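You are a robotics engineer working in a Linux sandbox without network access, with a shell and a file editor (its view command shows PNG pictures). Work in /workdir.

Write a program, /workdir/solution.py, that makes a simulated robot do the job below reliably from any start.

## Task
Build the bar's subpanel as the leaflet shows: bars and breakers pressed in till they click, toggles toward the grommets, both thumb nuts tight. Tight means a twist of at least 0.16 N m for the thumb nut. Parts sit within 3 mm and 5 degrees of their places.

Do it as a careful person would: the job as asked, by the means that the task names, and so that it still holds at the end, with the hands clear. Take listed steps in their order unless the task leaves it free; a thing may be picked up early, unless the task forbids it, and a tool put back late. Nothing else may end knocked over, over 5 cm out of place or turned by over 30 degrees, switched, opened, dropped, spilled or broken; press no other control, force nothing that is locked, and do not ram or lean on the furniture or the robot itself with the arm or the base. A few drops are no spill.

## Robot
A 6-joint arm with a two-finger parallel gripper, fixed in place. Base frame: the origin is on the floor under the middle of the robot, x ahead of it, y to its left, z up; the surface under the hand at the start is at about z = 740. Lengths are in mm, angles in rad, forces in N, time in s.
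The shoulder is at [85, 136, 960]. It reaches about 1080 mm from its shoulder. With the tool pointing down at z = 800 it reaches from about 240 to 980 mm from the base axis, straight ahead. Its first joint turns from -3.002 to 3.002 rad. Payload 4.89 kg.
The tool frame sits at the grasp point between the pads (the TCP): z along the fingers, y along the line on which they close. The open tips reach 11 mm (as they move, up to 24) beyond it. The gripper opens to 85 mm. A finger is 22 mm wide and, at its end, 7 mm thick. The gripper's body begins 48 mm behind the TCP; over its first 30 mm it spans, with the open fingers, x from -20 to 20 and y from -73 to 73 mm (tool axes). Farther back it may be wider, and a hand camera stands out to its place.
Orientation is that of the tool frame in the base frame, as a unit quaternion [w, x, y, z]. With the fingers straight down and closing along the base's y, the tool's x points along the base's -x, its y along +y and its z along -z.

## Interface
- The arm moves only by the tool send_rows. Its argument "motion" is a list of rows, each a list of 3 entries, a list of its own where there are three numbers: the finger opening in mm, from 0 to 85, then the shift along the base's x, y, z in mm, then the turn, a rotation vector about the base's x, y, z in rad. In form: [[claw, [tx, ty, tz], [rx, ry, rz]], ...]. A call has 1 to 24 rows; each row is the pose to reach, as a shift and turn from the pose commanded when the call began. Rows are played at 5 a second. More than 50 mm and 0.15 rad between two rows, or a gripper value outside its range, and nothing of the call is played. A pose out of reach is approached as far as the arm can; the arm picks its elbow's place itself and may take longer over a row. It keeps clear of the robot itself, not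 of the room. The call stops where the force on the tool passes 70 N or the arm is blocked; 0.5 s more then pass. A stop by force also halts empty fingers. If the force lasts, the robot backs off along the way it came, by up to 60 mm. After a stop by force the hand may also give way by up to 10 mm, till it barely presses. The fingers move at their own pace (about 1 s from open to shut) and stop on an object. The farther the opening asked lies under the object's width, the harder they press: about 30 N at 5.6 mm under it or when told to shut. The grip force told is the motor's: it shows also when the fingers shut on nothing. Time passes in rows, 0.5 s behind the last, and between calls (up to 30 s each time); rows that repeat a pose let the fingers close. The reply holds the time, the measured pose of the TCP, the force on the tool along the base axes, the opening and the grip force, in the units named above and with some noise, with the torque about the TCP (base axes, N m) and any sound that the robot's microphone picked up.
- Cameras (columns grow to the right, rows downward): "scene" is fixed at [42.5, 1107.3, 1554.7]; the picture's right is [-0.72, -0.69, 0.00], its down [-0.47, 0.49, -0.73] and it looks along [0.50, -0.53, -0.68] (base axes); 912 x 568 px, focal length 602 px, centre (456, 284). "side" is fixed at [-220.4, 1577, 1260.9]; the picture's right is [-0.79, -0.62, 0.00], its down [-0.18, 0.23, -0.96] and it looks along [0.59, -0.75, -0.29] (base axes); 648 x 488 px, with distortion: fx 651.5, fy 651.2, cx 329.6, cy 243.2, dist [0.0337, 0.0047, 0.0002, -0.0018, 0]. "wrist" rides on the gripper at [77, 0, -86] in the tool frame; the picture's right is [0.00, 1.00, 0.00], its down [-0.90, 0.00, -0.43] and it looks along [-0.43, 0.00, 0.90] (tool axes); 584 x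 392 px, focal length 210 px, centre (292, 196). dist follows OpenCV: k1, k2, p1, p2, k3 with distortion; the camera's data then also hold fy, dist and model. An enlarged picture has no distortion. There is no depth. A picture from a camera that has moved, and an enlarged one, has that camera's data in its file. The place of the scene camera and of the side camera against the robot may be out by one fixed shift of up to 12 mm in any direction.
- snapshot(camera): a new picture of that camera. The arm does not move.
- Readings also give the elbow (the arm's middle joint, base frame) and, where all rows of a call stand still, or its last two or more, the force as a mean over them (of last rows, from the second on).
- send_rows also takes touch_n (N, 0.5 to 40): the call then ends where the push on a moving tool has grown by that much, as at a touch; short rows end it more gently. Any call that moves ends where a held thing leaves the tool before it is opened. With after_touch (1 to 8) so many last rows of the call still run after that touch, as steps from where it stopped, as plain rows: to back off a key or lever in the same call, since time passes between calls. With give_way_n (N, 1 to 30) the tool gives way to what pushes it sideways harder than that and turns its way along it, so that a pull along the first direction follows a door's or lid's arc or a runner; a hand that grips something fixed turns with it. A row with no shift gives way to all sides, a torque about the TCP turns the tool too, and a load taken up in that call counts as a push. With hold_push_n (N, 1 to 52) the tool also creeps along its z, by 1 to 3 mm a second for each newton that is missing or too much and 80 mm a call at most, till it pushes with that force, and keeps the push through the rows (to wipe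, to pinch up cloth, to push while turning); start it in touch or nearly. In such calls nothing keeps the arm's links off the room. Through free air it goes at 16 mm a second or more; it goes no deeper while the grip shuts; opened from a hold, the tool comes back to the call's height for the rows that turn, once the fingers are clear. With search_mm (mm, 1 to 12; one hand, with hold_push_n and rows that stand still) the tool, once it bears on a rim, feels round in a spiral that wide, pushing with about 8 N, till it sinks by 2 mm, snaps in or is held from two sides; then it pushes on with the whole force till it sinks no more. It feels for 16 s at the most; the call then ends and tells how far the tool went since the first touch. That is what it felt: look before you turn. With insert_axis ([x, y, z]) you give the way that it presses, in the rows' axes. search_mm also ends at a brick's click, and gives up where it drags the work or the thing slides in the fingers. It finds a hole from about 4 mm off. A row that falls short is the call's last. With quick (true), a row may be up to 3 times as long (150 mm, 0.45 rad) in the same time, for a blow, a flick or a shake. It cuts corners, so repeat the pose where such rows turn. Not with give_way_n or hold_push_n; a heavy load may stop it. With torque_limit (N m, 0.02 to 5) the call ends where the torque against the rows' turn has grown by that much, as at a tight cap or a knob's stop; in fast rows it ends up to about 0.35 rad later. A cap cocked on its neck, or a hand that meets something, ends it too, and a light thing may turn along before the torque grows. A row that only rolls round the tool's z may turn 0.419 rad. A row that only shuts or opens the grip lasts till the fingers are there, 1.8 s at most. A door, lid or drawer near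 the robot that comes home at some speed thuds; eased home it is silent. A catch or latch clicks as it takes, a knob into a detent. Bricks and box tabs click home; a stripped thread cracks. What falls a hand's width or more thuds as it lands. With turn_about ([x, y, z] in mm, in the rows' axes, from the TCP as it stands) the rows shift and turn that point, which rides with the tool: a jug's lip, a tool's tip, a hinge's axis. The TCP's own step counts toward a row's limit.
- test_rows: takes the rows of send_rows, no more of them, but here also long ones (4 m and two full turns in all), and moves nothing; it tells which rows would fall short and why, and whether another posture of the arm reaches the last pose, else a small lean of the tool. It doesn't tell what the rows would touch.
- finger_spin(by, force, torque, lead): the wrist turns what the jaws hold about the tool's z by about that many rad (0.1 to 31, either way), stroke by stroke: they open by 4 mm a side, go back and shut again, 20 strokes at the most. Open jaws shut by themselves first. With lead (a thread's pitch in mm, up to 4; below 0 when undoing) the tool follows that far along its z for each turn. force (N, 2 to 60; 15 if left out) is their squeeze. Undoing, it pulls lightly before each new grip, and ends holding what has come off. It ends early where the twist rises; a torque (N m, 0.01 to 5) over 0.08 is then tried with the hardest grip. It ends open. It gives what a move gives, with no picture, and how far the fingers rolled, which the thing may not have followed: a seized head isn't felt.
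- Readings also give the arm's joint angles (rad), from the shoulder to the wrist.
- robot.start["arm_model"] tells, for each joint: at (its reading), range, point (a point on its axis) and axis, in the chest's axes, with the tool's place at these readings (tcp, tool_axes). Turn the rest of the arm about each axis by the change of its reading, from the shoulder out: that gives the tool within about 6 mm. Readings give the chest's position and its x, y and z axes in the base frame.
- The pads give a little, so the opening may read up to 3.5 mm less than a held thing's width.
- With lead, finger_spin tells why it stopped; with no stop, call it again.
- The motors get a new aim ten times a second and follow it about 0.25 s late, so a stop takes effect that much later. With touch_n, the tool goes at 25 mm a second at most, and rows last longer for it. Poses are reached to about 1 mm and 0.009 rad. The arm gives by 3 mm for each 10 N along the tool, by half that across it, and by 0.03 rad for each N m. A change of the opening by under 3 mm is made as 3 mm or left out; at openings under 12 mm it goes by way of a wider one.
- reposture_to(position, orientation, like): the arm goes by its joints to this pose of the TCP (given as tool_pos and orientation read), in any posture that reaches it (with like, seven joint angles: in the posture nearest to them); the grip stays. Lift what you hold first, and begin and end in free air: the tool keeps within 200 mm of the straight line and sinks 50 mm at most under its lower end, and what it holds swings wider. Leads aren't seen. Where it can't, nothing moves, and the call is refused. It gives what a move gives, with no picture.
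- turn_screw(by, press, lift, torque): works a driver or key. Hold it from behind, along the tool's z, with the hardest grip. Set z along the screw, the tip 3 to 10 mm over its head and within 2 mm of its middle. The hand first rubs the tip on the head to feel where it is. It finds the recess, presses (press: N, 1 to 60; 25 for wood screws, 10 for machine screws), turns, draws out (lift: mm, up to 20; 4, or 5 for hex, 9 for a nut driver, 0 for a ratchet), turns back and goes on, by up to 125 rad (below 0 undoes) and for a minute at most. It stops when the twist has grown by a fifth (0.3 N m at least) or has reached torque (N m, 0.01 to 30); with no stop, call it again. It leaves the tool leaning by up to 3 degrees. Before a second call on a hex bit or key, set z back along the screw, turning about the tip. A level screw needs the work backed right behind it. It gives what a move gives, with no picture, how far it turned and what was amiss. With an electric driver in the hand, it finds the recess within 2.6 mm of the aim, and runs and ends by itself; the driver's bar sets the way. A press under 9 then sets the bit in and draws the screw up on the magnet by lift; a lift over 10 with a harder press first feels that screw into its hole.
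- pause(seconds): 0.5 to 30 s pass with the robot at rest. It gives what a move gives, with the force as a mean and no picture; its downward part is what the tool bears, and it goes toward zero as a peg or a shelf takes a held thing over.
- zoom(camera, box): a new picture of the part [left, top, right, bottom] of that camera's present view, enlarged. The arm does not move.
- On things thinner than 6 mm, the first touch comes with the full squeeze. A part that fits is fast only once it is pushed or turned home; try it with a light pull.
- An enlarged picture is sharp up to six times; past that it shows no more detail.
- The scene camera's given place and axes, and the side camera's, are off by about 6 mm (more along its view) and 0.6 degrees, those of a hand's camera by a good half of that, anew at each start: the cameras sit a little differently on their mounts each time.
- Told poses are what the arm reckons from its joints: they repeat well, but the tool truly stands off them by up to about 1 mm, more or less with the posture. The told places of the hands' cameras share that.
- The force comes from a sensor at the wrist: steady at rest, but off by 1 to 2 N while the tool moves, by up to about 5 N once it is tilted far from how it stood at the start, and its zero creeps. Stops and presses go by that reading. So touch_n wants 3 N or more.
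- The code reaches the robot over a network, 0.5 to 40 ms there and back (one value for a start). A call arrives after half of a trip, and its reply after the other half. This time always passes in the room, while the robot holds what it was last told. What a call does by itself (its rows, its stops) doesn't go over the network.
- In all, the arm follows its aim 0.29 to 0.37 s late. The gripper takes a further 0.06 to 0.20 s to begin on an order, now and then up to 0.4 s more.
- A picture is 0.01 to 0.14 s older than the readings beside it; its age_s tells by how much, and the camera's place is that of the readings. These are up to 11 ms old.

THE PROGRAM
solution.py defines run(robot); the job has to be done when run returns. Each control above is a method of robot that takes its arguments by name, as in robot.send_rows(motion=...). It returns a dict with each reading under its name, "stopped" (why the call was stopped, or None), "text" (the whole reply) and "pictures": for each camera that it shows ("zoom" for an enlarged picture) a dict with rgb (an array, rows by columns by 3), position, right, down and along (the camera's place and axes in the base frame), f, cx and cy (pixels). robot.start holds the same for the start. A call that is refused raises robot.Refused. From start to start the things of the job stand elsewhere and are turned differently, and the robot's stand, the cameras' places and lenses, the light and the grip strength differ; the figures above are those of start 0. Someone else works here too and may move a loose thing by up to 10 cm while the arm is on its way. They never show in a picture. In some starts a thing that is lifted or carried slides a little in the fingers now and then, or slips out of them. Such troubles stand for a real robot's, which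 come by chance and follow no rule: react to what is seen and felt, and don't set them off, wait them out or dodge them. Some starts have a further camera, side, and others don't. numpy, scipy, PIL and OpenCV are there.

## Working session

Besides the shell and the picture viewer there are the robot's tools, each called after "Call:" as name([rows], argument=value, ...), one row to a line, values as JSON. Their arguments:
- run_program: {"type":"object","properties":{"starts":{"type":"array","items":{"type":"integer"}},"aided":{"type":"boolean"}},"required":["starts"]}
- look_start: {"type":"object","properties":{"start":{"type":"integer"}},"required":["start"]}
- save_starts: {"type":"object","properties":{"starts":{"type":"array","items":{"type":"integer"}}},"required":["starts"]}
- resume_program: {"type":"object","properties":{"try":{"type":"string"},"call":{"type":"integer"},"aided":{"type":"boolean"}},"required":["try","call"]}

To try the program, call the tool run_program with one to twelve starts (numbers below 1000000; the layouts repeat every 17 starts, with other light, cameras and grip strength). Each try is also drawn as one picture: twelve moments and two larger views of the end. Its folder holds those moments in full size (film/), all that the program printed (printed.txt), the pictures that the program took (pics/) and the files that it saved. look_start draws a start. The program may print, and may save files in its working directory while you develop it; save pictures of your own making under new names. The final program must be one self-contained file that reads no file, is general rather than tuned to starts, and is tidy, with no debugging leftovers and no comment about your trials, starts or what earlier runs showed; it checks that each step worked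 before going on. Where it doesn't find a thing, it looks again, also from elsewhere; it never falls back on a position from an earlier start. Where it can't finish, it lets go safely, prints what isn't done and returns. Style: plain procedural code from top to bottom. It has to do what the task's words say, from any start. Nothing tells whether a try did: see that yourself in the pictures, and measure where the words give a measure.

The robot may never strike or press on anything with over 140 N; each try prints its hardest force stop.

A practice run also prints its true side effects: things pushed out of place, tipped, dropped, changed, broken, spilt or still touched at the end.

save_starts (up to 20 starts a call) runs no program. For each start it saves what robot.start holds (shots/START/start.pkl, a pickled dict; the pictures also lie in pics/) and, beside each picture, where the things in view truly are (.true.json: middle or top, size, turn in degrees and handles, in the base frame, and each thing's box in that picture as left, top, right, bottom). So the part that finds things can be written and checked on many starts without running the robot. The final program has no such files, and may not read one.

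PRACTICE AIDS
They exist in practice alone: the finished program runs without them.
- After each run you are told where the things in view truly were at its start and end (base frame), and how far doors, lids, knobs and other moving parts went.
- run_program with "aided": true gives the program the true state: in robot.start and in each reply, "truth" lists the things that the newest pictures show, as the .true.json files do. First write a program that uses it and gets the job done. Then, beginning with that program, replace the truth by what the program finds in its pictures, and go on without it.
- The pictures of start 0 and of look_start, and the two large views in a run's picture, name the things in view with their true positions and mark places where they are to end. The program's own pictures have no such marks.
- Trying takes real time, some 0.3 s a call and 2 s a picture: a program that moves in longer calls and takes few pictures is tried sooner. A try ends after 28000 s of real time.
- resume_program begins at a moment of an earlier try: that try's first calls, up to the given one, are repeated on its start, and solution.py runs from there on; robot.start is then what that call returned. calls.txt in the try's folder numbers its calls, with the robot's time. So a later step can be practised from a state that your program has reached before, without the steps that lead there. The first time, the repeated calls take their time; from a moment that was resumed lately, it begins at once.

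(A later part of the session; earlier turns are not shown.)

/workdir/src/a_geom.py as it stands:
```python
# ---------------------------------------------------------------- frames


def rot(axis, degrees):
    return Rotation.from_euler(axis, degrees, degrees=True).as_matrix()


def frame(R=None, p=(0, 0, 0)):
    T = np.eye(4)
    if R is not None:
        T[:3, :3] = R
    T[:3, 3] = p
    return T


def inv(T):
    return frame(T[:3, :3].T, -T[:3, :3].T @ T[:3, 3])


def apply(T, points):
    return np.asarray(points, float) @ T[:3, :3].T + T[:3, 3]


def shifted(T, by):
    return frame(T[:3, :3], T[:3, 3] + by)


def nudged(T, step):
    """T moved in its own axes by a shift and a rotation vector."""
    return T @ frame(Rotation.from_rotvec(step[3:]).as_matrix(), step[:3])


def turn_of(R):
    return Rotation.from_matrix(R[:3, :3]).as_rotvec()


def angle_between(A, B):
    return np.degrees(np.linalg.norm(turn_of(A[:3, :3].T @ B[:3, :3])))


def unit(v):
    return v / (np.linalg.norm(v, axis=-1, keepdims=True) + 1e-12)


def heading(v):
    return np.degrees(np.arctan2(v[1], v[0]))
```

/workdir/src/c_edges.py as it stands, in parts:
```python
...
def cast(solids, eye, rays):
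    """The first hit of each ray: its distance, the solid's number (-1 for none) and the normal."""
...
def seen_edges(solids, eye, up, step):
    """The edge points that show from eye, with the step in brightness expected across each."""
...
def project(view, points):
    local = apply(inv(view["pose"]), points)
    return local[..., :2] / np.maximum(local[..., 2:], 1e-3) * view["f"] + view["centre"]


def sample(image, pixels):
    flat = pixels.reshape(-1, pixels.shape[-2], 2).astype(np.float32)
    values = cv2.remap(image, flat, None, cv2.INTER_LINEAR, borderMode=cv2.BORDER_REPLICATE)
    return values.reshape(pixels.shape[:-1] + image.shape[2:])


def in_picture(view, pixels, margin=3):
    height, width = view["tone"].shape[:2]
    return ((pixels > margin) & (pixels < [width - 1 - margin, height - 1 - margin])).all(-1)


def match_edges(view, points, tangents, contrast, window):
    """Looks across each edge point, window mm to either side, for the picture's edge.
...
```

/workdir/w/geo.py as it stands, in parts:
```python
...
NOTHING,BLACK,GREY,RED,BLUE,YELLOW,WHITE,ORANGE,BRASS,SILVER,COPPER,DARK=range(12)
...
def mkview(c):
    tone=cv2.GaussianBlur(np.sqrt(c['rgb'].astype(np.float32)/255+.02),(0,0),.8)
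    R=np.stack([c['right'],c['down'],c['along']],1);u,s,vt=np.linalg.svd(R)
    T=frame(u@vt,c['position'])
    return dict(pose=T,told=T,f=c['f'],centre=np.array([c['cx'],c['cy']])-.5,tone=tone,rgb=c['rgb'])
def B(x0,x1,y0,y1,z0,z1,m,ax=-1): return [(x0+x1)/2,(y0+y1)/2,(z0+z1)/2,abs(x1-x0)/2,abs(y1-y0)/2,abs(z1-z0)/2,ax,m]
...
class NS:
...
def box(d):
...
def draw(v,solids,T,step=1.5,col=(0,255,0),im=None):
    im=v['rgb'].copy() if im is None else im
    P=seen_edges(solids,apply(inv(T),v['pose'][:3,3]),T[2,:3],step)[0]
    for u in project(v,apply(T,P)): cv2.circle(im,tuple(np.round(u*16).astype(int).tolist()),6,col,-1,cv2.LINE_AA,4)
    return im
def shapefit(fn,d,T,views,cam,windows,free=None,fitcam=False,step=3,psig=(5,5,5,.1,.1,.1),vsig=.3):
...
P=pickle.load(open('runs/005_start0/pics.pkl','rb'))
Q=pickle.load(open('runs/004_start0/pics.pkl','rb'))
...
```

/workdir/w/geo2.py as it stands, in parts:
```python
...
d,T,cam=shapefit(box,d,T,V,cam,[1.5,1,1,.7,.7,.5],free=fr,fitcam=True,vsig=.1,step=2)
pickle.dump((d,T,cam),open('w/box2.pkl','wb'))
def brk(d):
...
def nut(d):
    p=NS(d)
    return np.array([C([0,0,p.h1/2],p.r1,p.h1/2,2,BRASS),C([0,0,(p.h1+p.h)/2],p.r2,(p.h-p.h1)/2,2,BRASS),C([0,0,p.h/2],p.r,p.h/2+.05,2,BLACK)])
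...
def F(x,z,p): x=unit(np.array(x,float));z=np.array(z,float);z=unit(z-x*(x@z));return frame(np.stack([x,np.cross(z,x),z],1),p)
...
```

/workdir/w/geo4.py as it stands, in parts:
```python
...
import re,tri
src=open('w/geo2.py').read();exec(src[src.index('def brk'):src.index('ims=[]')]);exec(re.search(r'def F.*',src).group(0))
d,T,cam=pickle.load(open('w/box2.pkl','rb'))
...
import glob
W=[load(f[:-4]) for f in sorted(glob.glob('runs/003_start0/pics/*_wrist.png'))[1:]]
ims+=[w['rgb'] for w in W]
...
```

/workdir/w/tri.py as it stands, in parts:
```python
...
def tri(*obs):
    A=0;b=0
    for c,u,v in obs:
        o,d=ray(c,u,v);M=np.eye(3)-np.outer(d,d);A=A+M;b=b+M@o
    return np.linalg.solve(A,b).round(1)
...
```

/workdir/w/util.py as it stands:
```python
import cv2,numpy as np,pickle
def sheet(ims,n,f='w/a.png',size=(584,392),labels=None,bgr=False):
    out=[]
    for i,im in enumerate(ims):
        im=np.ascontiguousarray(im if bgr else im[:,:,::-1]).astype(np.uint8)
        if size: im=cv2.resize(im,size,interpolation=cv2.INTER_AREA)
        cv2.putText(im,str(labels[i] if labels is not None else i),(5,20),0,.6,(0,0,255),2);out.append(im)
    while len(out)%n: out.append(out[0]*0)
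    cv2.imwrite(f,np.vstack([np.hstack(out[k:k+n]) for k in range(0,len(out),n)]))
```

View /workdir/w/a.png

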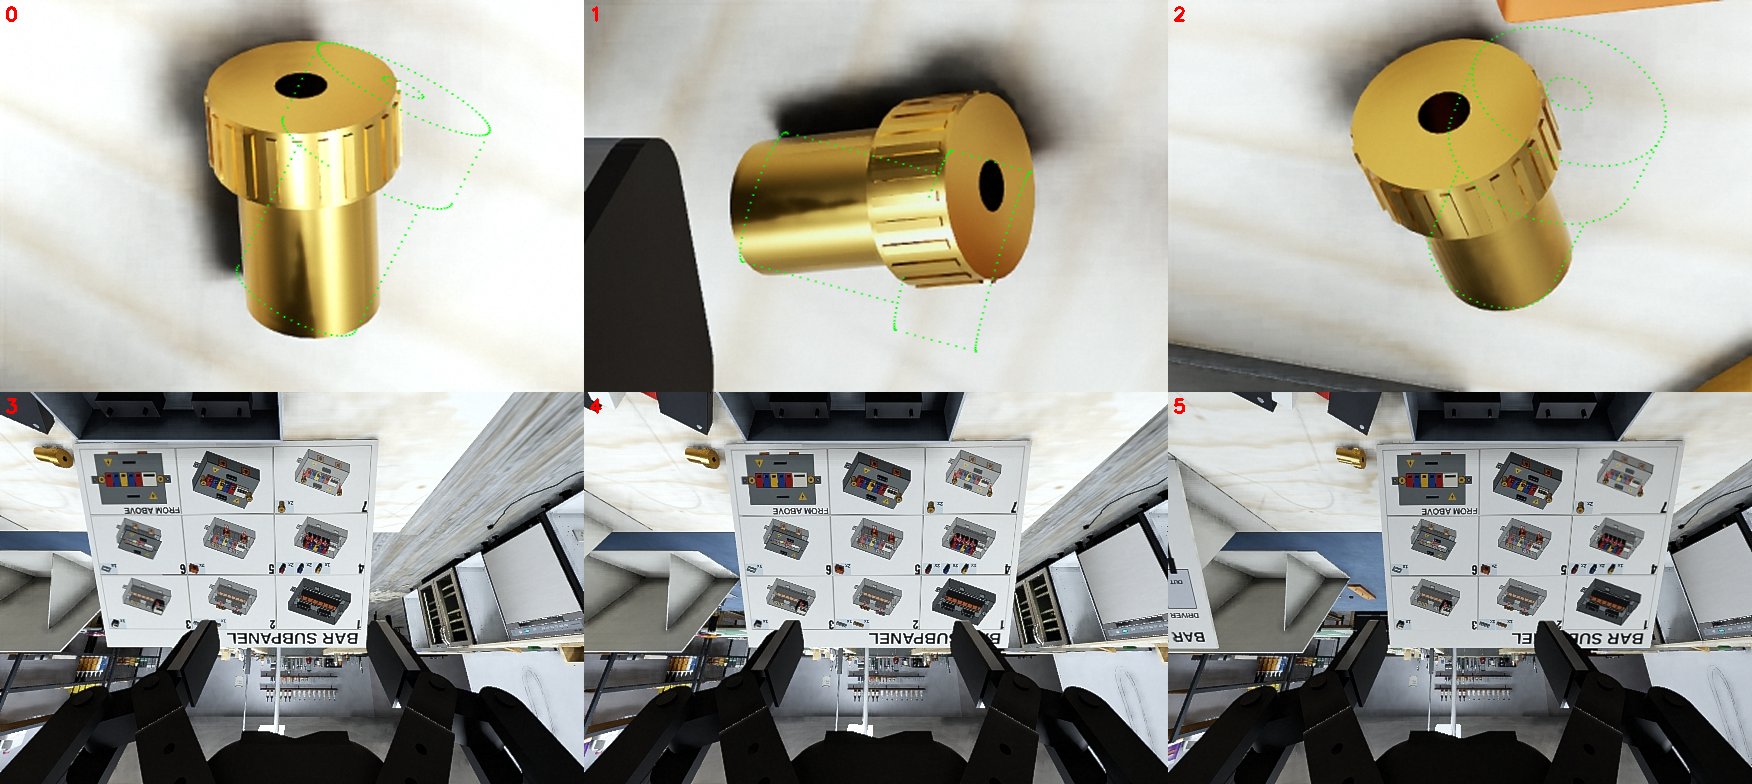

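```bash
cd /workdir; cat > w/geo5.py <<'EOF'
from geo import *
import re,tri,json,glob
src=open('w/geo2.py').read();exec(src[src.index('def brk'):src.index('ims=[]')]);exec(re.search(r'def F.*',src).group(0))
d,T,cam=pickle.load(open('w/box2.pkl','rb'))
def box2(d):
    s=box(d);k=s[:,7]==SILVER;s[k,0]=np.sign(s[k,0])*d['uu'];return s
V=[mkview(p[1]) for p in P[:28]]
d.update(uu=102.3,ur=3,uz=70)
d,T,_=shapefit(box2,d,T,V[2::4]+V[::4],cam,[1.5,1.5,1,1,.7],free=['uu','ur','uz','ux','po'],vsig=.1,step=1.5)
ims=[draw(V[i],box2(d),T) for i in (6,18)]
V=[mkview(Q[i][1]) for i in range(22,26)]
z=unit(np.array([-.87,-.47,.14]))
d,T,_=shapefit(nut,dict(r1=9,r2=12,h1=22,h=33,r=3.3),F(np.cross(z,[0,0,1]),z,np.array([470.5,707,753])-33*z),V,cam,[4,3,2,2,1.5,1.5,1],free=[],step=1,vsig=.05)
d,T,_=shapefit(nut,d,T,V,cam,[1.5,1,1,.7,.5],step=1,vsig=.1);print(T[:3,2])
ims+=[draw(V[1],nut(d),T,1)]
def load(f):
    c={k:np.array(v) if isinstance(v,list) else v for k,v in json.load(open(f+'.json')).items()};c['rgb']=cv2.imread(f+'.png')[:,:,::-1].copy();return c
W=[load(f[:-4]) for f in sorted(glob.glob('runs/003_start0/pics/*_wrist.png'))[1:]]
for n,a,c in [('BR',(75,441),(212,441)),('BL',(377,440),(507,441)),('TR',(108,647),(196,648)),('g',(80,450),(218,451)),('g',(180,450),(315,451)),('g',(275,450),(410,451)),('g',(90,516),(208,516)),('g',(98,575),(205,575)),('g',(104,629),(201,630))]:
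    print(n,tri.tri((W[0],a[0],a[1]-392),(W[2],c[0],c[1]-392)))
v=mkview(W[1]);v['pose']=nudged(v['pose'],cam)
L=frame(rot('z',-89),[730.5,656.3,740])@frame(rot('x',90-26.8))
g=np.stack(np.meshgrid(np.arange(-230,230,.5),np.arange(320,-20,-.5),[0]),-1)[:,:,0]
im=sample(v['rgb'],project(v,apply(L,g)));
for x in range(-200,201,50): cv2.putText(im,str(x),(int((x+230)*2),670),0,.4,(255,0,0));cv2.line(im,((x+230)*2,640),((x+230)*2,655),(255,0,0))
for y in range(0,301,50): cv2.putText(im,str(y),(0,(320-y)*2),0,.4,(255,0,0));cv2.line(im,(20,(320-y)*2),(40,(320-y)*2),(255,0,0))
gr=im.mean(2);c=np.median(gr[110:620],0);r=np.median(gr[:,80:840],1)
from scipy.signal import find_peaks
print(find_peaks(-c,prominence=8)[0]/2-230, 320-find_peaks(-r,prominence=8)[0]/2)
sheet(ims+[im],4,size=(480,350))
EOF
python3 w/geo5.py | cut -c1-700
```

```text
med 0.097 p [612.55 624.58 740.06] [-8.982e+01 -8.000e-02 -1.500e-01] cam [-1.18  1.94  0.8 ] [ 0.17  0.16 -0.26] dv [0.08 0.1  0.11]
{'L': 115.0, 'W': 79.98, 't': 2.88, 'H': 55.06, 'n0': 37.72, 'n1': 62.4, 'nz': 29.05, 'pl': 91.52, 'ri': 38.02, 'ro': 40.49, 'rz': 17.95, 'pz': 10.66, 'cl': 88.17, 'sy': 20.03, 'cw': 10.17, 'cz': 11.59, 'ux': 104.15, 'po': 8.9, 'poz': 54.83, 'uz': 69.65, 'ur': 2.96, 'hx': 50.07, 'hl': 29.81, 'hy': 60.11, 'hw': 7.53, 'hz': 33.15, 'gx': 19.07, 'gz': 42.47, 'gr': 2.05, 'pitch': 25.43, 'st': 1.0, 'sl': 6.86, 'sz': 22.92, 'uu': 102.09}
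med 0.102 p [496.85 726.56 748.23] [129.94  -1.64 -82.08] cam [-1.18  1.94  0.8 ] [ 0.17  0.16 -0.26] dv [0.03 0.04 0.03]
{'r1': 9.0, 'r2': 12.0, 'h1': 22.0, 'h': 33.0, 'r': 3.3}
med 0.065 p [496.98 726.53 748.34] [129.75  -1.61 -82.31] cam [-1.18  1.94  0.8 ] [ 0.17  0.16 -0.26] dv [0.05 0.06 0.04]
{'r1': 8.85, 'r2': 12.02, 'h1': 22.01, 'h': 33.06, 'r': 3.26}
[-0.75954509 -0.63656872  0.13368438]
BR [726.4 454.3 742.7]
BL [737.8 872.1 725.1]
TR [985.9 359.9 997.2]
g [729.7 462.8 756.2]
g [734.7 594.8 749.4]
g [734.8 726.6 749.1]
g [798.7 430.5 808.7]
g [861.7 411.5 883. ]
g [931.7 388.2 967.2]
[-228.  -196.5 -132.  -115.5  -67.   -22.   -18.5   -6.    -0.5   19.
   67.5  112.5  123.   144.   151.5] [315.  309.5 299.  288.5 282.  275.  268.  221.5 217.  184.5 144.  141.
 136.5  97.   59.   44.5  40.5  37.5  33.   14.5   8.    4.5]
```

View /workdir/w/a.png

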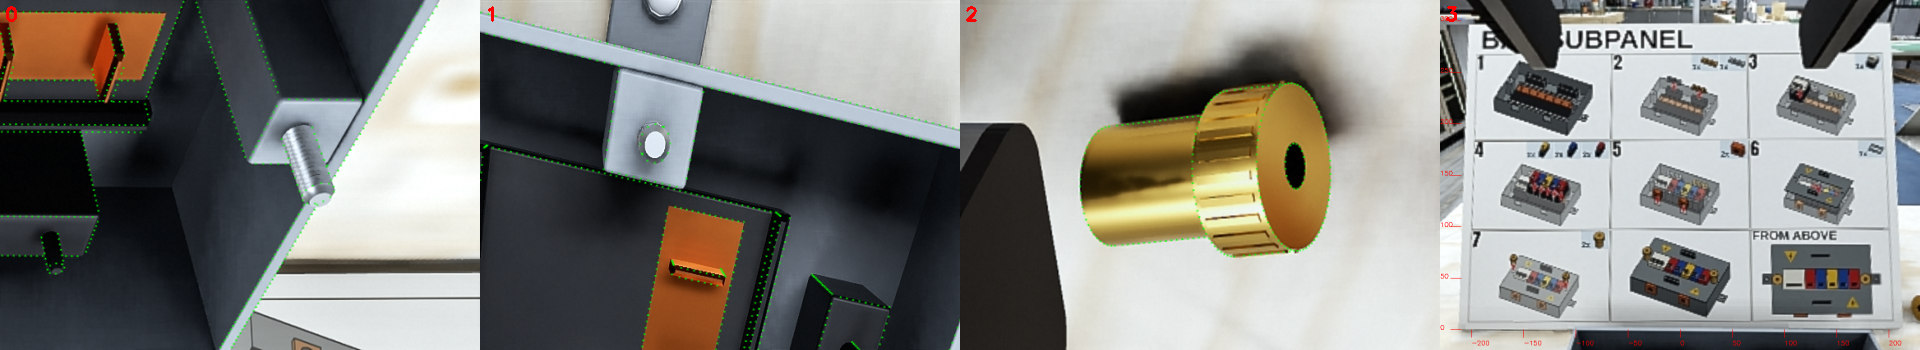

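```bash
cd /workdir
cat > w/geo6.py <<'EOF'
from geo import *
d,T,cam=pickle.load(open('w/box2.pkl','rb'))
def quatR(q): return Rotation.from_quat([q[1],q[2],q[3],q[0]]).as_matrix()
ims=[]
for i in (32,34,36,40,38):
    r=P[i][2];g=r['finger_gap'];Tt=frame(quatR(r['orientation']),r['tool_pos']);v=mkview(P[i][1])
    if i==32: print((inv(Tt)@v['pose']).round(3))
    def pads(d):
        p=NS(d);return np.array([B(-p.w,p.w,s*p.i+p.y,s*(p.i+p.t)+p.y,p.z-37.5,p.z,BLACK) for s in(-1,1)])
    z=11+np.sqrt(57.5**2-(g/2-5.7)**2)-44
    print(g,z)
    dd,_,_=shapefit(pads,dict(w=11,i=g/2,t=7.5,z=z,y=0),Tt,[v],cam,[2,1.5,1,1,.5],psig=[1e-4]*6,vsig=1e-3,step=1,free=['i','t','z','y'])
    ims.append(draw(v,pads(dd),Tt,1,im=(255*(v['rgb']/255)**.5).astype(np.uint8)))
sheet(ims[:1]+ims[2:4],3)
EOF
python3 w/geo6.py | grep -v ^med
```

```text
[[-2.0000e-03 -9.0300e-01 -4.3000e-01  7.7543e+01]
 [ 1.0000e+00 -1.0000e-03 -1.0000e-03  2.0680e+00]
 [ 1.0000e-03 -4.3000e-01  9.0300e-01 -8.5840e+01]
 [ 0.0000e+00  0.0000e+00  0.0000e+00  1.0000e+00]]
85.3 11.056185717785425
{'w': 11.0, 'i': 42.98, 't': 8.86, 'z': 12.51, 'y': 0.11}
85.3 11.056185717785425
{'w': 11.0, 'i': 43.84, 't': 7.0, 'z': 13.51, 'y': -0.65}
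24.1 24.148293937789603
{'w': 11.0, 'i': 11.65, 't': 9.49, 'z': 22.97, 'y': -0.22}
50.4 21.092513345194078
{'w': 11.0, 'i': 26.33, 't': 6.75, 'z': 22.9, 'y': 1.18}
0.0 24.216780755299396
{'w': 11.0, 'i': 0.88, 't': 6.7, 'z': 22.7, 'y': 0.12}
```

View /workdir/w/a.png

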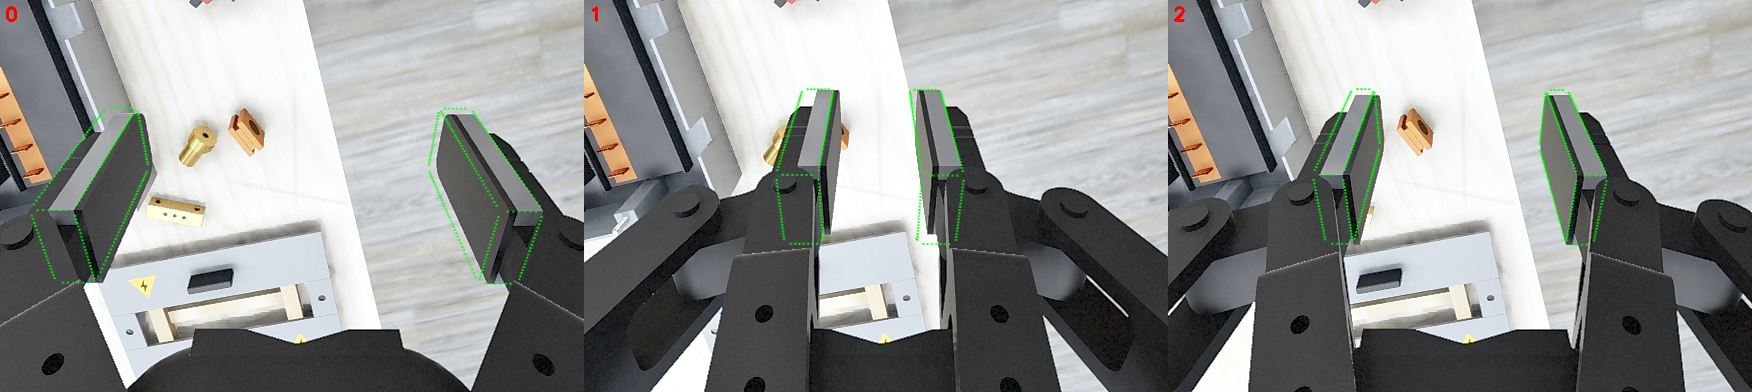

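```bash
cd /workdir; cat > src/0_head.py <<'EOF'
"""Builds the bar's subpanel: bars, breakers, grommets, cover and thumb nuts, in the leaflet's order.

Every thing is a small model of blocks and rods that is fitted to the hand camera's pictures.
Parts that lie on their side are first stood up on a free spot of the bench. Each part is then
taken from above, measured in the hand, put in its place and checked there.
Lengths are in mm, forces in N; a pose is a 4 x 4 matrix in the robot's base frame.
"""
from types import SimpleNamespace

import cv2
import numpy as np
from scipy import ndimage
from scipy.spatial.transform import Rotation

S = SimpleNamespace()
UP = np.array([0.0, 0.0, 1.0])


class Trouble(Exception):
    """A step did not work out as planned."""
EOF
cat > src/b_shapes.py <<'EOF'
# ---------------------------------------------------------------- the things of the job

NOTHING, BLACK, GREY, RED, BLUE, YELLOW, WHITE, ORANGE, BRASS, SILVER, COPPER, DIM = range(12)
BRIGHTNESS = np.array([0.85, 0.2, 0.6, 0.5, 0.45, 0.75, 0.95, 0.5, 0.8, 0.9, 0.75, 0.35])


def block(x, y, z, paint):
    """A row of centre, half sizes, round axis (-1 for none) and paint. A single number spans -n to n."""
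    spans = np.array([(-s, s) if np.isscalar(s) else s for s in (x, y, z)], float)
    return [*spans.mean(1), *np.abs(spans[:, 1] - spans[:, 0]) / 2, -1, paint]


def rod(centre, radius, half_length, axis, paint):
    return [*centre, *np.where(np.arange(3) == axis, half_length, radius), axis, paint]


def enclosure_solids():
    """x runs to the right and y to the back, seen from the wall with the grommet notches."""
    solids = [block(115, (77.1, 80), (0, 55), GREY), block(113, 78, (0, 3), DIM),
              block(37.7, (-80, -77.1), (0, 55), GREY), block(115, (-80, -77.1), (0, 29), GREY),
              block(91.5, 38, (0, 10.7), BLACK), block(88.2, (9.8, 30.2), (0, 11.6), COPPER)]
    for s in (-1, 1):
        solids += [block((s * 112.1, s * 115), 80, (0, 55), GREY),
                   block((s * 62.4, s * 115), (-80, -77.1), (0, 55), GREY),
                   block((s * 95.2, s * 113), 8.9, (0, 54.8), GREY),
                   block((s * 115, s * 137), 10, (0, 3), GREY),
                   block((s * 20.2, s * 79.9), (52.6, 67.6), (0, 33.1), BLACK),
                   block(91.5, (s * 38, s * 40.5), (0, 18), BLACK),
                   rod((s * 102, 0, 60), 3, 9.6, 2, SILVER)]
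        solids += [rod((s * 50 + k * 19, 60.1, 32), 2, 10.4, 2, BLACK) for k in (-1, 1)]
    return solids + [block((k * 25.4 - 1, k * 25.4 + 1), (13.1, 26.9), (0, 22.9), ORANGE) for k in range(-3, 4)]


def breaker_solids(half, toggle, cap):
    """The toggle is toward -y, the slot for the stab under +y."""
    return [block(half, 35.85, (0, 42.3), BLACK), block(half - 0.1, 21.7, (41, 58.2), cap),
            block(toggle, (-16.7, -9.3), (57, 68.2), BLACK),
            rod((0, -28, 7.6), 2.2, half + 0.1, 0, SILVER), rod((0, 28, 33.7), 2.2, half + 0.1, 0, SILVER)]


def bar_solids(metal):
    return ([block(26.8, 6.6, (0, 14.2), metal)]
            + [rod((k * 9, 0, 6.5), 2.1, 6.65, 1, BLACK) for k in (-1, 0, 1)]
            + [rod((k * 9, 0, 13), 3.4, 3.6, 2, metal) for k in (-1, 0, 1)]
            + [rod((k * 19, 0, 7.1), 2.5, 7.15, 2, BLACK) for k in (-1, 1)])


def grommet_solids():
    return [block(15.6, (2.3, 7.9), (0, 29), ORANGE), block(15.6, (-7.9, -2.3), (0, 29), ORANGE),
            block(11.2, 2.4, (3.4, 29), ORANGE), rod((0, 0, 15.3), 8, 7.95, 1, BLACK)]


def nut_solids():
    return [rod((0, 0, 11), 8.9, 11, 2, BRASS), rod((0, 0, 27.5), 12, 5.5, 2, BRASS),
            rod((0, 0, 16.5), 3.2, 16.55, 2, BLACK)]


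def cover_solids():
    solids = []
    for s in (-1, 1):
        solids += [block(21.2, (s * 50.6, s * 57.4), (2, 20.5), BLACK), block(114.8, (s * 23.2, s * 79.9), (0, 3), GREY),
                   block((s * 89.7, s * 114.8), 23.2, (0, 3), GREY), rod((s * 102, 0, 1.5), 3.8, 1.55, 2, BLACK)]
    return solids


def leaflet_solids():
    """The board, y up its face, with the drawings that stand out on it."""
    return [block(210, (0, 297), (-2, 0), WHITE), block((88, 178), (16, 76), (-1, 0.1), DIM),
            block((-178, -102), (204, 250), (-1, 0.1), BLACK), block((-42, 34), (24, 76), (-1, 0.1), DIM)]


def resting(solids, R):
    """The pose in which the solids, turned by R, rest on the level z = 0 with their middle over the origin."""
    solids = np.array(solids, float)
    down = np.abs(R[2]) * solids[:, 3:6]
    drop = down.sum(1)
    for m in np.flatnonzero(solids[:, 6] >= 0):
        along = down[m, int(solids[m, 6])]
        drop[m] = along + np.sqrt(max(0, (down[m] ** 2).sum() - along ** 2))
    middle = R @ ((solids[:, :3] - solids[:, 3:6]).min(0) + (solids[:, :3] + solids[:, 3:6]).max(0)) / 2
    return frame(R, [-middle[0], -middle[1], -(solids[:, :3] @ R[2] - drop).min()])


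def kind_of(solids, mark, usual, unusual=(), turns=360):
    """A kind of thing: its solids, the paint that gives it away and the ways in which it can rest."""
    solids = np.array(solids, float)
    low, high = (solids[:, :3] - solids[:, 3:6]).min(0), (solids[:, :3] + solids[:, 3:6]).max(0)
    return dict(solids=solids, mark=mark, middle=(low + high) / 2, radius=np.linalg.norm(high - low) / 2, turns=turns,
                usual=[resting(solids, R) for R in usual], unusual=[resting(solids, R) for R in unusual], looks={})


def breaker_kind(half, toggle, cap):
    return kind_of(breaker_solids(half, toggle, cap), BLACK if cap == WHITE else cap,
                   [rot("y", 90), rot("y", -90), np.eye(3)], [rot("x", 90), rot("x", -90)])


def bar_kind(metal):
    return kind_of(bar_solids(metal), BRASS if metal == BRASS else SILVER,
                   [rot("x", 90), np.eye(3)], [rot("x", 180), rot("y", 90)])


KINDS = {
    "enclosure": kind_of(enclosure_solids(), BLACK, [np.eye(3)]),
    "leaflet": kind_of(leaflet_solids(), WHITE, [rot("x", 63)]),
    "neutral bar": bar_kind(SILVER),
    "ground bar": bar_kind(BRASS),
    "main breaker": breaker_kind(24.8, 19, WHITE),
    "red breaker": breaker_kind(12, 5.5, RED),
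    "blue breaker": breaker_kind(12, 5.5, BLUE),
    "yellow breaker": breaker_kind(12, 5.5, YELLOW),
    "grommet": kind_of(grommet_solids(), ORANGE, [np.eye(3), rot("x", 90)], [rot("y", 90), rot("x", 180)]),
    "cover": kind_of(cover_solids(), GREY, [np.eye(3)], turns=180),
    "thumb nut": kind_of(nut_solids(), BRASS, [rot("x", 82.2), np.eye(3)], [rot("x", 180)]),
}
KINDS["cover"]["usual"][0][2, 3] += 12  # it lies on a wooden rest

# The leaflet's steps: each part with its place in the enclosure.
STEPS = [
    ("neutral bar", (-50, 60.1, 33.1)), ("ground bar", (50, 60.1, 33.1)),
    ("main breaker", (-63.5, 0, 11.6)),
    ("red breaker", (-25.4, 0, 11.6)), ("blue breaker", (0, 0, 11.6)), ("yellow breaker", (25.4, 0, 11.6)),
    ("blue breaker", (50.8, 0, 11.6)), ("red breaker", (76.2, 0, 11.6)),
    ("grommet", (-50, -78.55, 25.6)), ("grommet", (50, -78.55, 25.6)),
    ("cover", (0, 0, 55)),
    ("thumb nut", (-102, 0, 58)), ("thumb nut", (102, 0, 58)),
]
EOF
cat > src/d_boxes.py <<'EOF'
# ---------------------------------------------------------------- room taken by things and by the hand


def boxes_of(solids, T, grow=0.0):
    """Rows of centre, half sizes and the nine entries of the axes, for solids at pose T."""
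    solids = np.asarray(solids, float)
    return np.hstack([apply(T, solids[:, :3]), solids[:, 3:6] + grow, np.tile(T[:3, :3].ravel(), (len(solids), 1))])


def tip_reach(gap):
    """How far the finger tips stand beyond the TCP at this opening."""
    return np.sqrt(57.5 ** 2 - (gap / 2 - 5.7) ** 2) - 33.3


def hand_boxes(gap):
    """The gripper in tool axes; the first two boxes are the pads."""
    tip, inner = tip_reach(gap), gap / 2
    boxes = [boxes_of([block(11, (s * inner, s * (inner + 7.5)), (tip - 37.5, tip), BLACK) for s in (-1, 1)], frame())]
    swing = np.arctan2(tip + 33.3, inner - 5.7) - np.radians(57.4)
    crank = np.array([30.6 + 31.8 * np.cos(swing), -83.5 + 31.8 * np.sin(swing)])
    joint, heel = np.array([inner + 7.5, tip - 44.5]), np.array([inner + 25.5, tip - 51])
    links = [((13.2, -77.5), joint, 19.5, 5), (crank, heel, 13.5, 6), ((30.6, -83.5), crank, 9, 7),
             (joint, heel, 9, 6), (joint + (4, 0), (inner + 7.5, tip - 19), 7.5, 3.5)]
    for s in (-1, 1):
        for a, b, width, thick in links:
            a, b = np.array([0, s * a[0], a[1]]), np.array([0, s * b[0], b[1]])
            T = frame(rot("x", heading((b - a)[1:])), (a + b) / 2)
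            boxes.append(boxes_of([block(width, np.linalg.norm(b - a) / 2 + thick, thick, BLACK)], T))
    boxes.append(boxes_of([block(20, 22, (-80, -48), BLACK), block(31, 38, (-110, -66), BLACK),
                           block((-60, -30), 19, (-120, -72), BLACK), block((30, 80), 10, (-124, -100), BLACK)], frame()))
    boxes.append(boxes_of([block(21, 21, (-26, -1), BLACK)], frame(rot("y", -25.5), (77, 0, -86))))
    return np.vstack(boxes)


def placed(boxes, poses):
    """The boxes carried along to each of the poses."""
    R = poses[..., None, :3, :3]
    centres = (R @ boxes[:, :3, None])[..., 0] + poses[..., None, :3, 3]
    axes = (R @ boxes[:, 6:].reshape(-1, 3, 3)).reshape(centres.shape[:-1] + (9,))
    return np.concatenate([centres, np.broadcast_to(boxes[:, 3:6], centres.shape), axes], -1)


def in_box_axes(points, boxes):
    axes = boxes[:, 6:].reshape(-1, 3, 3)
    local = points @ axes.transpose(1, 0, 2).reshape(3, -1)
    return local.reshape(points.shape[:-1] + (len(boxes), 3)) - np.einsum("mi,mij->mj", boxes[:, :3], axes)


def point_gaps(points, boxes):
    """Distance from each point to each box, below zero inside it."""
    outside = np.abs(in_box_axes(points, boxes)) - boxes[:, 3:6]
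    return np.sqrt((np.maximum(outside, 0) ** 2).sum(-1)) + np.minimum(outside.max(-1), 0)


def box_gaps(first, second):
    """The widest gap that any separating plane leaves between the boxes of each pair."""
    A, B = (b[:, 6:].reshape(-1, 3, 3).transpose(0, 2, 1) for b in (first, second))
    crossed = np.cross(A[:, :, None], B[:, None]).reshape(-1, 9, 3)
    axes = unit(np.concatenate([A, B, np.where((np.abs(crossed) < 1e-3).all(-1, keepdims=True), A[:, :1], crossed)], 1))
    spread = sum(np.abs(axes @ M.transpose(0, 2, 1)) @ b[:, 3:6, None] for M, b in ((A, first), (B, second)))
    return (np.abs(axes @ (second[:, :3] - first[:, :3])[:, :, None]) - spread).max((1, 2))


def hidden(view, points, boxes):
    """Whether one of the boxes, or the hand, is between the camera and each point."""
    boxes = np.vstack([boxes, view["hand"]])
    eye = in_box_axes(view["pose"][:3, 3], boxes)
    rays = in_box_axes(points, boxes) - eye
    rays = np.where(np.abs(rays) < 1e-9, 1e-9, rays)
    mid, span = -eye / rays, boxes[:, 3:6] / np.abs(rays)
    enter = (mid - span).max(-1)
    return ((enter < (mid + span).min(-1)) & (enter > 0) & (enter < 0.995)).any(-1)
EOF
cat > src/e_search.py <<'EOF'
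NO_BOXES = np.zeros((0, 15))


def edge_terms(view, kind, T, window, blockers):
    """The kind's visible edge points at pose T, each with the edge that the picture has next to it."""
    eye = apply(inv(T), view["pose"][:3, 3])
    points, tangents, _, contrast, _ = seen_edges(kind["solids"], eye, T[2, :3], np.clip(kind["radius"] / 22, 1.2, 5))
    world = apply(T, points)
    keep = in_picture(view, project(view, world))
    keep[keep] = ~hidden(view, world[keep], blockers)
    if keep.sum() < 6:
        return None
    found = match_edges(view, world[keep], tangents[keep] @ T[:3, :3].T, contrast[keep], window)
    return (points[keep], *found, keep.mean())


def edge_errors(view, T, terms):
    points, pixels, normal, _, scale, _ = terms
    return ((project(view, apply(T, points)) - pixels) * normal).sum(1) / scale


def edge_weights(terms, errors, window):
    return np.minimum(terms[3] / 0.04, 1) / (1 + (errors / (0.3 * window)) ** 2) ** 2


def fit(views, name, T, windows, freedom, blockers=NO_BOXES, axes=np.eye(3)):
    """Moves the pose T till the kind's edges lie on those in the views.

    freedom tells how far T may be out along (mm) and about (degrees) the given axes.
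    Gives the pose, the share of the visible edges that were found, and the share that is visible.
    """
    kind = KINDS[name]
    pivot = frame(axes, apply(T, kind["middle"]))
    in_pivot = inv(pivot) @ T
    prior = np.diag(1 / (np.array(freedom, float) * np.repeat([1, np.pi / 180], 3) + 1e-6) ** 2)
    state, quality, visible = np.zeros(6), 0.0, 0.0
    for window in windows:
        T = nudged(pivot, state) @ in_pivot
        seen = [(v, terms) for v in views for terms in [edge_terms(v, kind, T, window, blockers)] if terms]
        if not seen:
            return T, 0.0, 0.0
        trials = [nudged(pivot, state + d) @ in_pivot for d in np.vstack([np.zeros(6), 1e-4 * np.eye(6)])]
        errors, *moved = [np.concatenate([edge_errors(v, P, terms) for v, terms in seen]) for P in trials]
        J = (np.array(moved) - errors).T / 1e-4
        terms = [np.concatenate([t[k] for _, t in seen]) for k in range(5)]
        step = np.zeros(6)
        for _ in range(6):
            weights = edge_weights(terms, errors + J @ step, window) / max(0.7, window) ** 2
            step = -np.linalg.solve(J.T @ (J * weights[:, None]) + prior, J.T @ (weights * errors) + prior @ state)
        state = state + step
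        near = np.abs(errors + J @ step) < 0.45 + 0.5 / terms[4]
        quality, visible = np.mean(near * np.minimum(terms[3] / 0.03, 1)), max(t[5] for _, t in seen)
    return nudged(pivot, state) @ in_pivot, quality, visible


# ---------------------------------------------------------------- finding things in pictures


def ramp(values, zero, one):
    return np.clip((values - zero) / (one - zero), 0, 1)


def paint_maps(view):
    """For each paint, how well each pixel suits it; the bright bench top serves as white."""
    if "paints" not in view:
        rgb = cv2.GaussianBlur(view["rgb"].astype(np.float32), (0, 0), 0.7)
        small = rgb[::4, ::4].reshape(-1, 3)
        pale = small[small.min(1) >= np.percentile(small.min(1), 85)]
        hue, saturation, value = cv2.split(cv2.cvtColor(rgb / np.median(pale, 0).astype(np.float32), cv2.COLOR_RGB2HSV))
        vivid = ramp(saturation, 0.3, 0.5) * ramp(value * saturation, 0.08, 0.16)

        def tint(centre, width):
            return vivid * ramp(np.abs((hue - centre + 180) % 360 - 180), width + 8, width)

        maps = np.zeros((12,) + hue.shape, np.float32)
        maps[BLACK] = (1 - vivid) * ramp(value, 0.58, 0.38)
        maps[DIM] = (1 - vivid) * ramp(value, 0.8, 0.6)
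        maps[GREY] = (1 - vivid) * ramp(value, 0.15, 0.35) * ramp(value, 1.0, 0.85)
        maps[WHITE] = (1 - vivid) * ramp(value, 0.4, 0.7)
        maps[SILVER] = (1 - vivid) * ramp(value, 0.25, 0.45)
        maps[RED], maps[ORANGE], maps[YELLOW] = tint(356, 9), tint(21, 9), tint(50, 9)
        maps[BLUE] = tint(218, 12) * ramp(saturation, 0.45, 0.6)
        maps[BRASS] = np.maximum(tint(47, 12), 0.5 * ramp(value, 1.02, 1.12))
        maps[COPPER] = np.maximum(tint(28, 20), ramp(value, 0.9, 1.05))
        view["paints"] = maps
    return view["paints"]


def feature_maps(view, shrink):
    """The paint maps and six maps of edges by direction, at 1 / shrink of the picture's size."""
    if shrink not in view:
        def reduced(image):
            return cv2.resize(image, None, fx=1 / shrink, fy=1 / shrink, interpolation=cv2.INTER_AREA)

        tone = reduced(view["tone"])
        gx, gy = (cv2.Sobel(tone, cv2.CV_32F, k, 1 - k, scale=0.25) for k in (1, 0))
        edges = []
        for a in np.radians(np.arange(0, 180, 30)):
            across = np.abs(gx * np.cos(a) + gy * np.sin(a)).max(2)
            along = np.abs(gy * np.cos(a) - gx * np.sin(a)).max(2)
            edge = np.maximum(across - along, 0).astype(np.float32)
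            edges.append(cv2.GaussianBlur(edge / (edge + 0.05), (0, 0), 0.7))
        view[shrink] = np.stack([reduced(m) for m in paint_maps(view)] + edges)
    return view[shrink]


def appearance(kind, eye):
    """Sample points on the kind as seen from about eye: points, tangents, paints (0 on edges) and weights."""
    offset = eye - kind["middle"]
    key = (*np.round(unit(offset) * 5).astype(int), int(round(2 * np.log2(np.linalg.norm(offset)))))
    if key not in kind["looks"]:
        solids, radius = kind["solids"], kind["radius"]
        toward = unit(np.array(key[:3]) + [0.011, 0.007, 0.003])
        eye = kind["middle"] + toward * 2 ** (key[3] / 2)
        edges, tangents, owners, _, outer = seen_edges(solids, eye, toward, radius / 7)
        edges, tangents, owners, outer = (a[::1 + len(edges) // 130] for a in (edges, tangents, owners, outer))
        across = unit(np.cross(toward, [0.6, 0.8, 0]))
        grid = np.stack(np.meshgrid(*[np.linspace(-radius, radius, 36)] * 2), -1).reshape(-1, 2)
        rays = unit(kind["middle"] + grid @ [across, np.cross(toward, across)] - eye)
        depth, which, _ = cast(solids, eye, rays)
        paints = np.where(which < 0, NOTHING, solids[which, 7]).astype(int)
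        groups = [(edges, tangents, np.zeros(len(edges), int), np.full(len(edges), 0.5 / max(1, len(edges))))]
        shares = np.sqrt(np.bincount(paints, minlength=12)[1:])
        for paint in np.flatnonzero(shares) + 1:
            chosen = np.flatnonzero(paints == paint)
            chosen = chosen[np.linspace(0, len(chosen) - 1, min(len(chosen), 24)).astype(int)]
            weight = 0.5 * shares[paint - 1] / shares.sum() / len(chosen)
            groups.append((eye + rays[chosen] * depth[chosen, None], rays[chosen], paints[chosen], np.full(len(chosen), weight)))
        side = unit(np.cross(edges - eye, tangents))[outer]
        inward = cast(solids, eye, unit(edges[outer] + 0.5 * side - eye))[1] >= 0
        around = edges[outer] + np.where(inward, -1, 1)[:, None] * side * (1.5 + radius / 15)
        paints = solids[owners[outer], 7].astype(int)
        weights = np.where(np.isin(paints, (WHITE, SILVER)), 0, -0.25 / max(1, len(around)))
        groups.append((around[::2], side[::2], paints[::2], 2 * weights[::2]))
        kind["looks"][key] = [np.concatenate(column) for column in zip(*groups)]
    return kind["looks"][key]


def likeness(view, name, poses, shifts, step, blockers=NO_BOXES):
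    """How well the kind suits the picture at each pose, moved by each of the shifts (about step apart)."""
    kind = KINDS[name]
    middle = apply(poses[0], kind["middle"])
    scale = view["f"] / max(30, apply(inv(view["pose"]), middle)[2])
    shrink = float(np.clip(2 ** (np.round(2 * np.log2(scale * step * 0.6)) / 2), 1, 16))
    maps = feature_maps(view, shrink)
    height, width = maps.shape[1:]
    slide = np.rint((project(view, middle + shifts) - project(view, middle)) / shrink).astype(np.int32)
    scores = np.zeros((len(poses), len(shifts)))
    for k, T in enumerate(poses):
        points, tangents, paints, weights = appearance(kind, apply(inv(T), view["pose"][:3, 3]))
        world = apply(T, points)
        pixels = project(view, world)
        along = project(view, world + tangents @ T[:3, :3].T) - pixels
        layer = np.where(paints > 0, paints, 12 + np.rint(np.arctan2(along[:, 0], -along[:, 1]) / np.pi * 6).astype(int) % 6)
        shown = in_picture(view, pixels, 0)
        if len(blockers):
            shown &= ~hidden(view, world, blockers)
        at = np.rint((pixels[shown] + 0.5) / shrink - 0.5).astype(np.int32)
        u, v = (np.clip(at[:, None, i] + slide[:, i], 0, size - 1) for i, size in enumerate((width, height)))
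        seen = np.maximum(weights[shown], 0).sum()
        scores[k] = weights[shown] @ maps[layer[shown, None], v, u] / max(seen, 0.6)
    return scores


def on_level(view, pixels, z):
    rays = np.concatenate([(pixels - view["centre"]) / view["f"], np.ones(pixels.shape[:-1] + (1,))], -1) @ view["pose"][:3, :3].T
    return view["pose"][:3, 3] + rays * (z - view["pose"][2, 3]) / np.minimum(rays[..., 2:], -0.05)


def square(reach, step):
    line = np.arange(-round(reach / step), round(reach / step) + 1) * step
    return np.stack(np.meshgrid(line, line, [0.0]), -1).reshape(-1, 3)


def search(views, name, spot, reach, rests, step=None, blockers=NO_BOXES):
    """Tries the kind in each way of resting and at each turn within reach of a spot; gives (score, pose), best first."""
    kind = KINDS[name]
    step = step or np.clip(kind["radius"] / 13, 2, 9)
    shifts = square(reach, step)
    count = int(np.clip(np.radians(kind["turns"]) * kind["radius"] / step / 2, 18, 72))
    found = []
    for rest in rests:
        round_seen = name == "thumb nut" and abs(rest[2, 2]) > 0.99
        poses = [frame(rot("z", a), spot) @ rest for a in np.arange(1 if round_seen else count) * kind["turns"] / count]
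        scores = np.mean([likeness(v, name, poses, shifts, step, blockers) for v in views], 0)
        best = scores.max(1)
        peaks = np.flatnonzero((best >= np.roll(best, 1)) & (best >= np.roll(best, -1)))
        found += [(best[k], shifted(poses[k], shifts[scores[k].argmax()])) for k in peaks[np.argsort(-best[peaks])][:2]]
    return sorted(found, key=lambda f: -f[0])
EOF
cat > build.sh <<'EOF'
#!/bin/bash
# joins the pieces; optional extra files (development only) are appended
cd /workdir
python3 - "$@" <<'PY'
import glob,sys
parts=[open(f).read().strip('\n') for f in sorted(glob.glob('src/*.py'))+sys.argv[1:]]
open('solution.py','w').write('\n\n\n'.join(parts)+'\n')
PY
EOF
chmod +x build.sh; ./build.sh
cat > w/dev.py <<'EOF'
import sys,glob,json,time,pickle,re,os
sys.path.insert(0,'/workdir/w')
from util import *
for f in sorted(glob.glob('/workdir/src/*.py')): exec(compile(open(f).read(),f,'exec'))
np.set_printoptions(precision=2,suppress=True,linewidth=160)
def mkview(c):
    tone=cv2.GaussianBlur(np.sqrt(c['rgb'].astype(np.float32)/255+.02),(0,0),.8)
    R=np.stack([c['right'],c['down'],c['along']],1);u,s,vt=np.linalg.svd(R)
    T=frame(u@vt,c['position'])
    return dict(pose=T,told=T,f=c['f'],centre=np.array([c['cx'],c['cy']])-.5,tone=tone,rgb=c['rgb'],hand=NO_BOXES)
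def draw(v,name,T,col=(0,255,0),im=None,step=None):
    im=v['rgb'].copy() if im is None else im
    sc=v['f']/np.linalg.norm(v['pose'][:3,3]-T[:3,3])
    P=seen_edges(KINDS[name]['solids'],apply(inv(T),v['pose'][:3,3]),T[2,:3],step or 4/sc)[0]
    for u in project(v,apply(T,P)):
        if abs(u).max()<5000: cv2.circle(im,tuple(np.round(u*16).astype(int).tolist()),6,col,-1,cv2.LINE_AA,4)
    return im
def truth(i):
    T={}
    for f in glob.glob(f'/workdir/shots/{i%17}/pics/*.true.json'):
        for t in json.load(open(f))['things']: T[(t['name'],tuple(t['centre']))]=t
    return list(T.values())
EOF
cat > w/t1.py <<'EOF'
from dev import *
ims=[];out={}
for i in range(17):
    st=pickle.load(open(f'shots/{i}/start.pkl','rb'));v=mkview(st['pictures']['scene']);t0=time.time()
    g=square(1300,10)+[0,0,770];n=int(len(g)**.5);px=project(v,g.reshape(n,n,3));ok=in_picture(v,px)
    m=paint_maps(v)
    dark=sample(m[DIM],px)*ok;wh=sample(m[WHITE],px)*ok*(1-dark)
    sc=ndimage.uniform_filter(dark,13)*ndimage.uniform_filter(wh,41)
    pk=np.argwhere((sc==ndimage.maximum_filter(sc,13))&(sc>.1));pk=sorted(pk,key=lambda p:-sc[tuple(p)])[:8]
    res=[(search([v],'enclosure',g.reshape(n,n,3)[tuple(p)]-[0,0,30],70,KINDS['enclosure']['usual'],step=7),k) for k,p in enumerate(pk)]
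    res.sort(key=lambda r:-r[0][0][0])
    fits=[fit([v],'enclosure',T,[8,6,4,3],[10,10,5,.5,.5,5]) for s,T in res[0][0]]
    T=max(fits,key=lambda f:f[1])[0];out[i]=T
    print(i,'rank',res[0][1],np.array([r[0] for r in res[0][0]]),'next',round(res[1][0][0][0],2),np.array([f[1] for f in fits]),T[:3,3].round(),round(heading(T[:3,0])),'r studs',[round(np.hypot(*(apply(T,[s*102,0,0])[:2]-[60,0]))) for s in(-1,1)],round(time.time()-t0,1))
    c=project(v,T[:3,3]).astype(int);im=np.pad(draw(v,'enclosure',T),((150,150),(150,150),(0,0)));ims.append(im[c[1]+30:c[1]+250,c[0]+20:c[0]+280])
sheet(ims,6,size=(260,220));pickle.dump(out,open('w/boxes.pkl','wb'))
EOF
python3 w/t1.py
```

```text
0 rank 6 [0.45 0.42] next 0.44 [0.28 0.22] [612. 639. 741.] -95 r studs [929, 764] 2.5
1 rank 0 [0.47 0.39] next 0.4 [0.53 0.18] [ 648. -555.  737.] 179 r studs [887, 737] 2.8
2 rank 4 [0.42 0.41] next 0.41 [0.25 0.26] [ 656. -595.  740.] 176 r studs [922, 768] 1.2
3 rank 1 [0.47 0.41] next 0.43 [0.6  0.22] [ 621. -509.  732.] 180 r studs [836, 685] 1.5
4 rank 3 [0.47 0.43] next 0.44 [0.24 0.21] [ 777. -360.  742.] -134 r studs [838, 778] 0.9
5 rank 6 [0.5  0.46] next 0.45 [0.66 0.25] [ 738. -504.  739.] -180 r studs [929, 766] 1.5
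6 rank 6 [0.47 0.4 ] next 0.47 [0.72 0.17] [ 667. -520.  732.] -180 r studs [879, 725] 0.9
7 rank 4 [0.45 0.41] next 0.42 [0.75 0.22] [508. 568. 734.] -91 r studs [807, 646] 0.9
8 rank 3 [0.45 0.43] next 0.4 [0.21 0.2 ] [   -8. -1099.   739.] -13 r studs [1088, 1123] 0.9
9 rank 2 [0.42 0.38] next 0.41 [0.67 0.21] [911. -31. 728.] -135 r studs [924, 785] 0.9
10 rank 3 [0.46 0.45] next 0.46 [0.24 0.65] [ 683. -514.  735.] -180 r studs [888, 732] 0.8
11 rank 5 [0.45 0.43] next 0.43 [0.73 0.22] [ 618. -501.  736.] 179 r studs [829, 676] 1.0
12 rank 7 [0.46 0.45] next 0.41 [0.2  0.18] [673. 580. 740.] -180 r studs [921, 773] 1.0
13 rank 0 [0.44 0.38] next 0.41 [0.71 0.28] [629. 633. 736.] -90 r studs [930, 778] 0.8
14 rank 0 [0.41 0.39] next 0.38 [0.72 0.23] [815. 372. 740.] -90 r studs [892, 802] 0.8
15 rank 1 [0.44 0.41] next 0.44 [0.25 0.18] [930.  74. 740.] -139 r studs [958, 793] 0.9
16 rank 0 [0.48 0.46] next 0.46 [0.24 0.11] [ -990. -1120.   739.] 29 r studs [1633, 1438] 1.4
```

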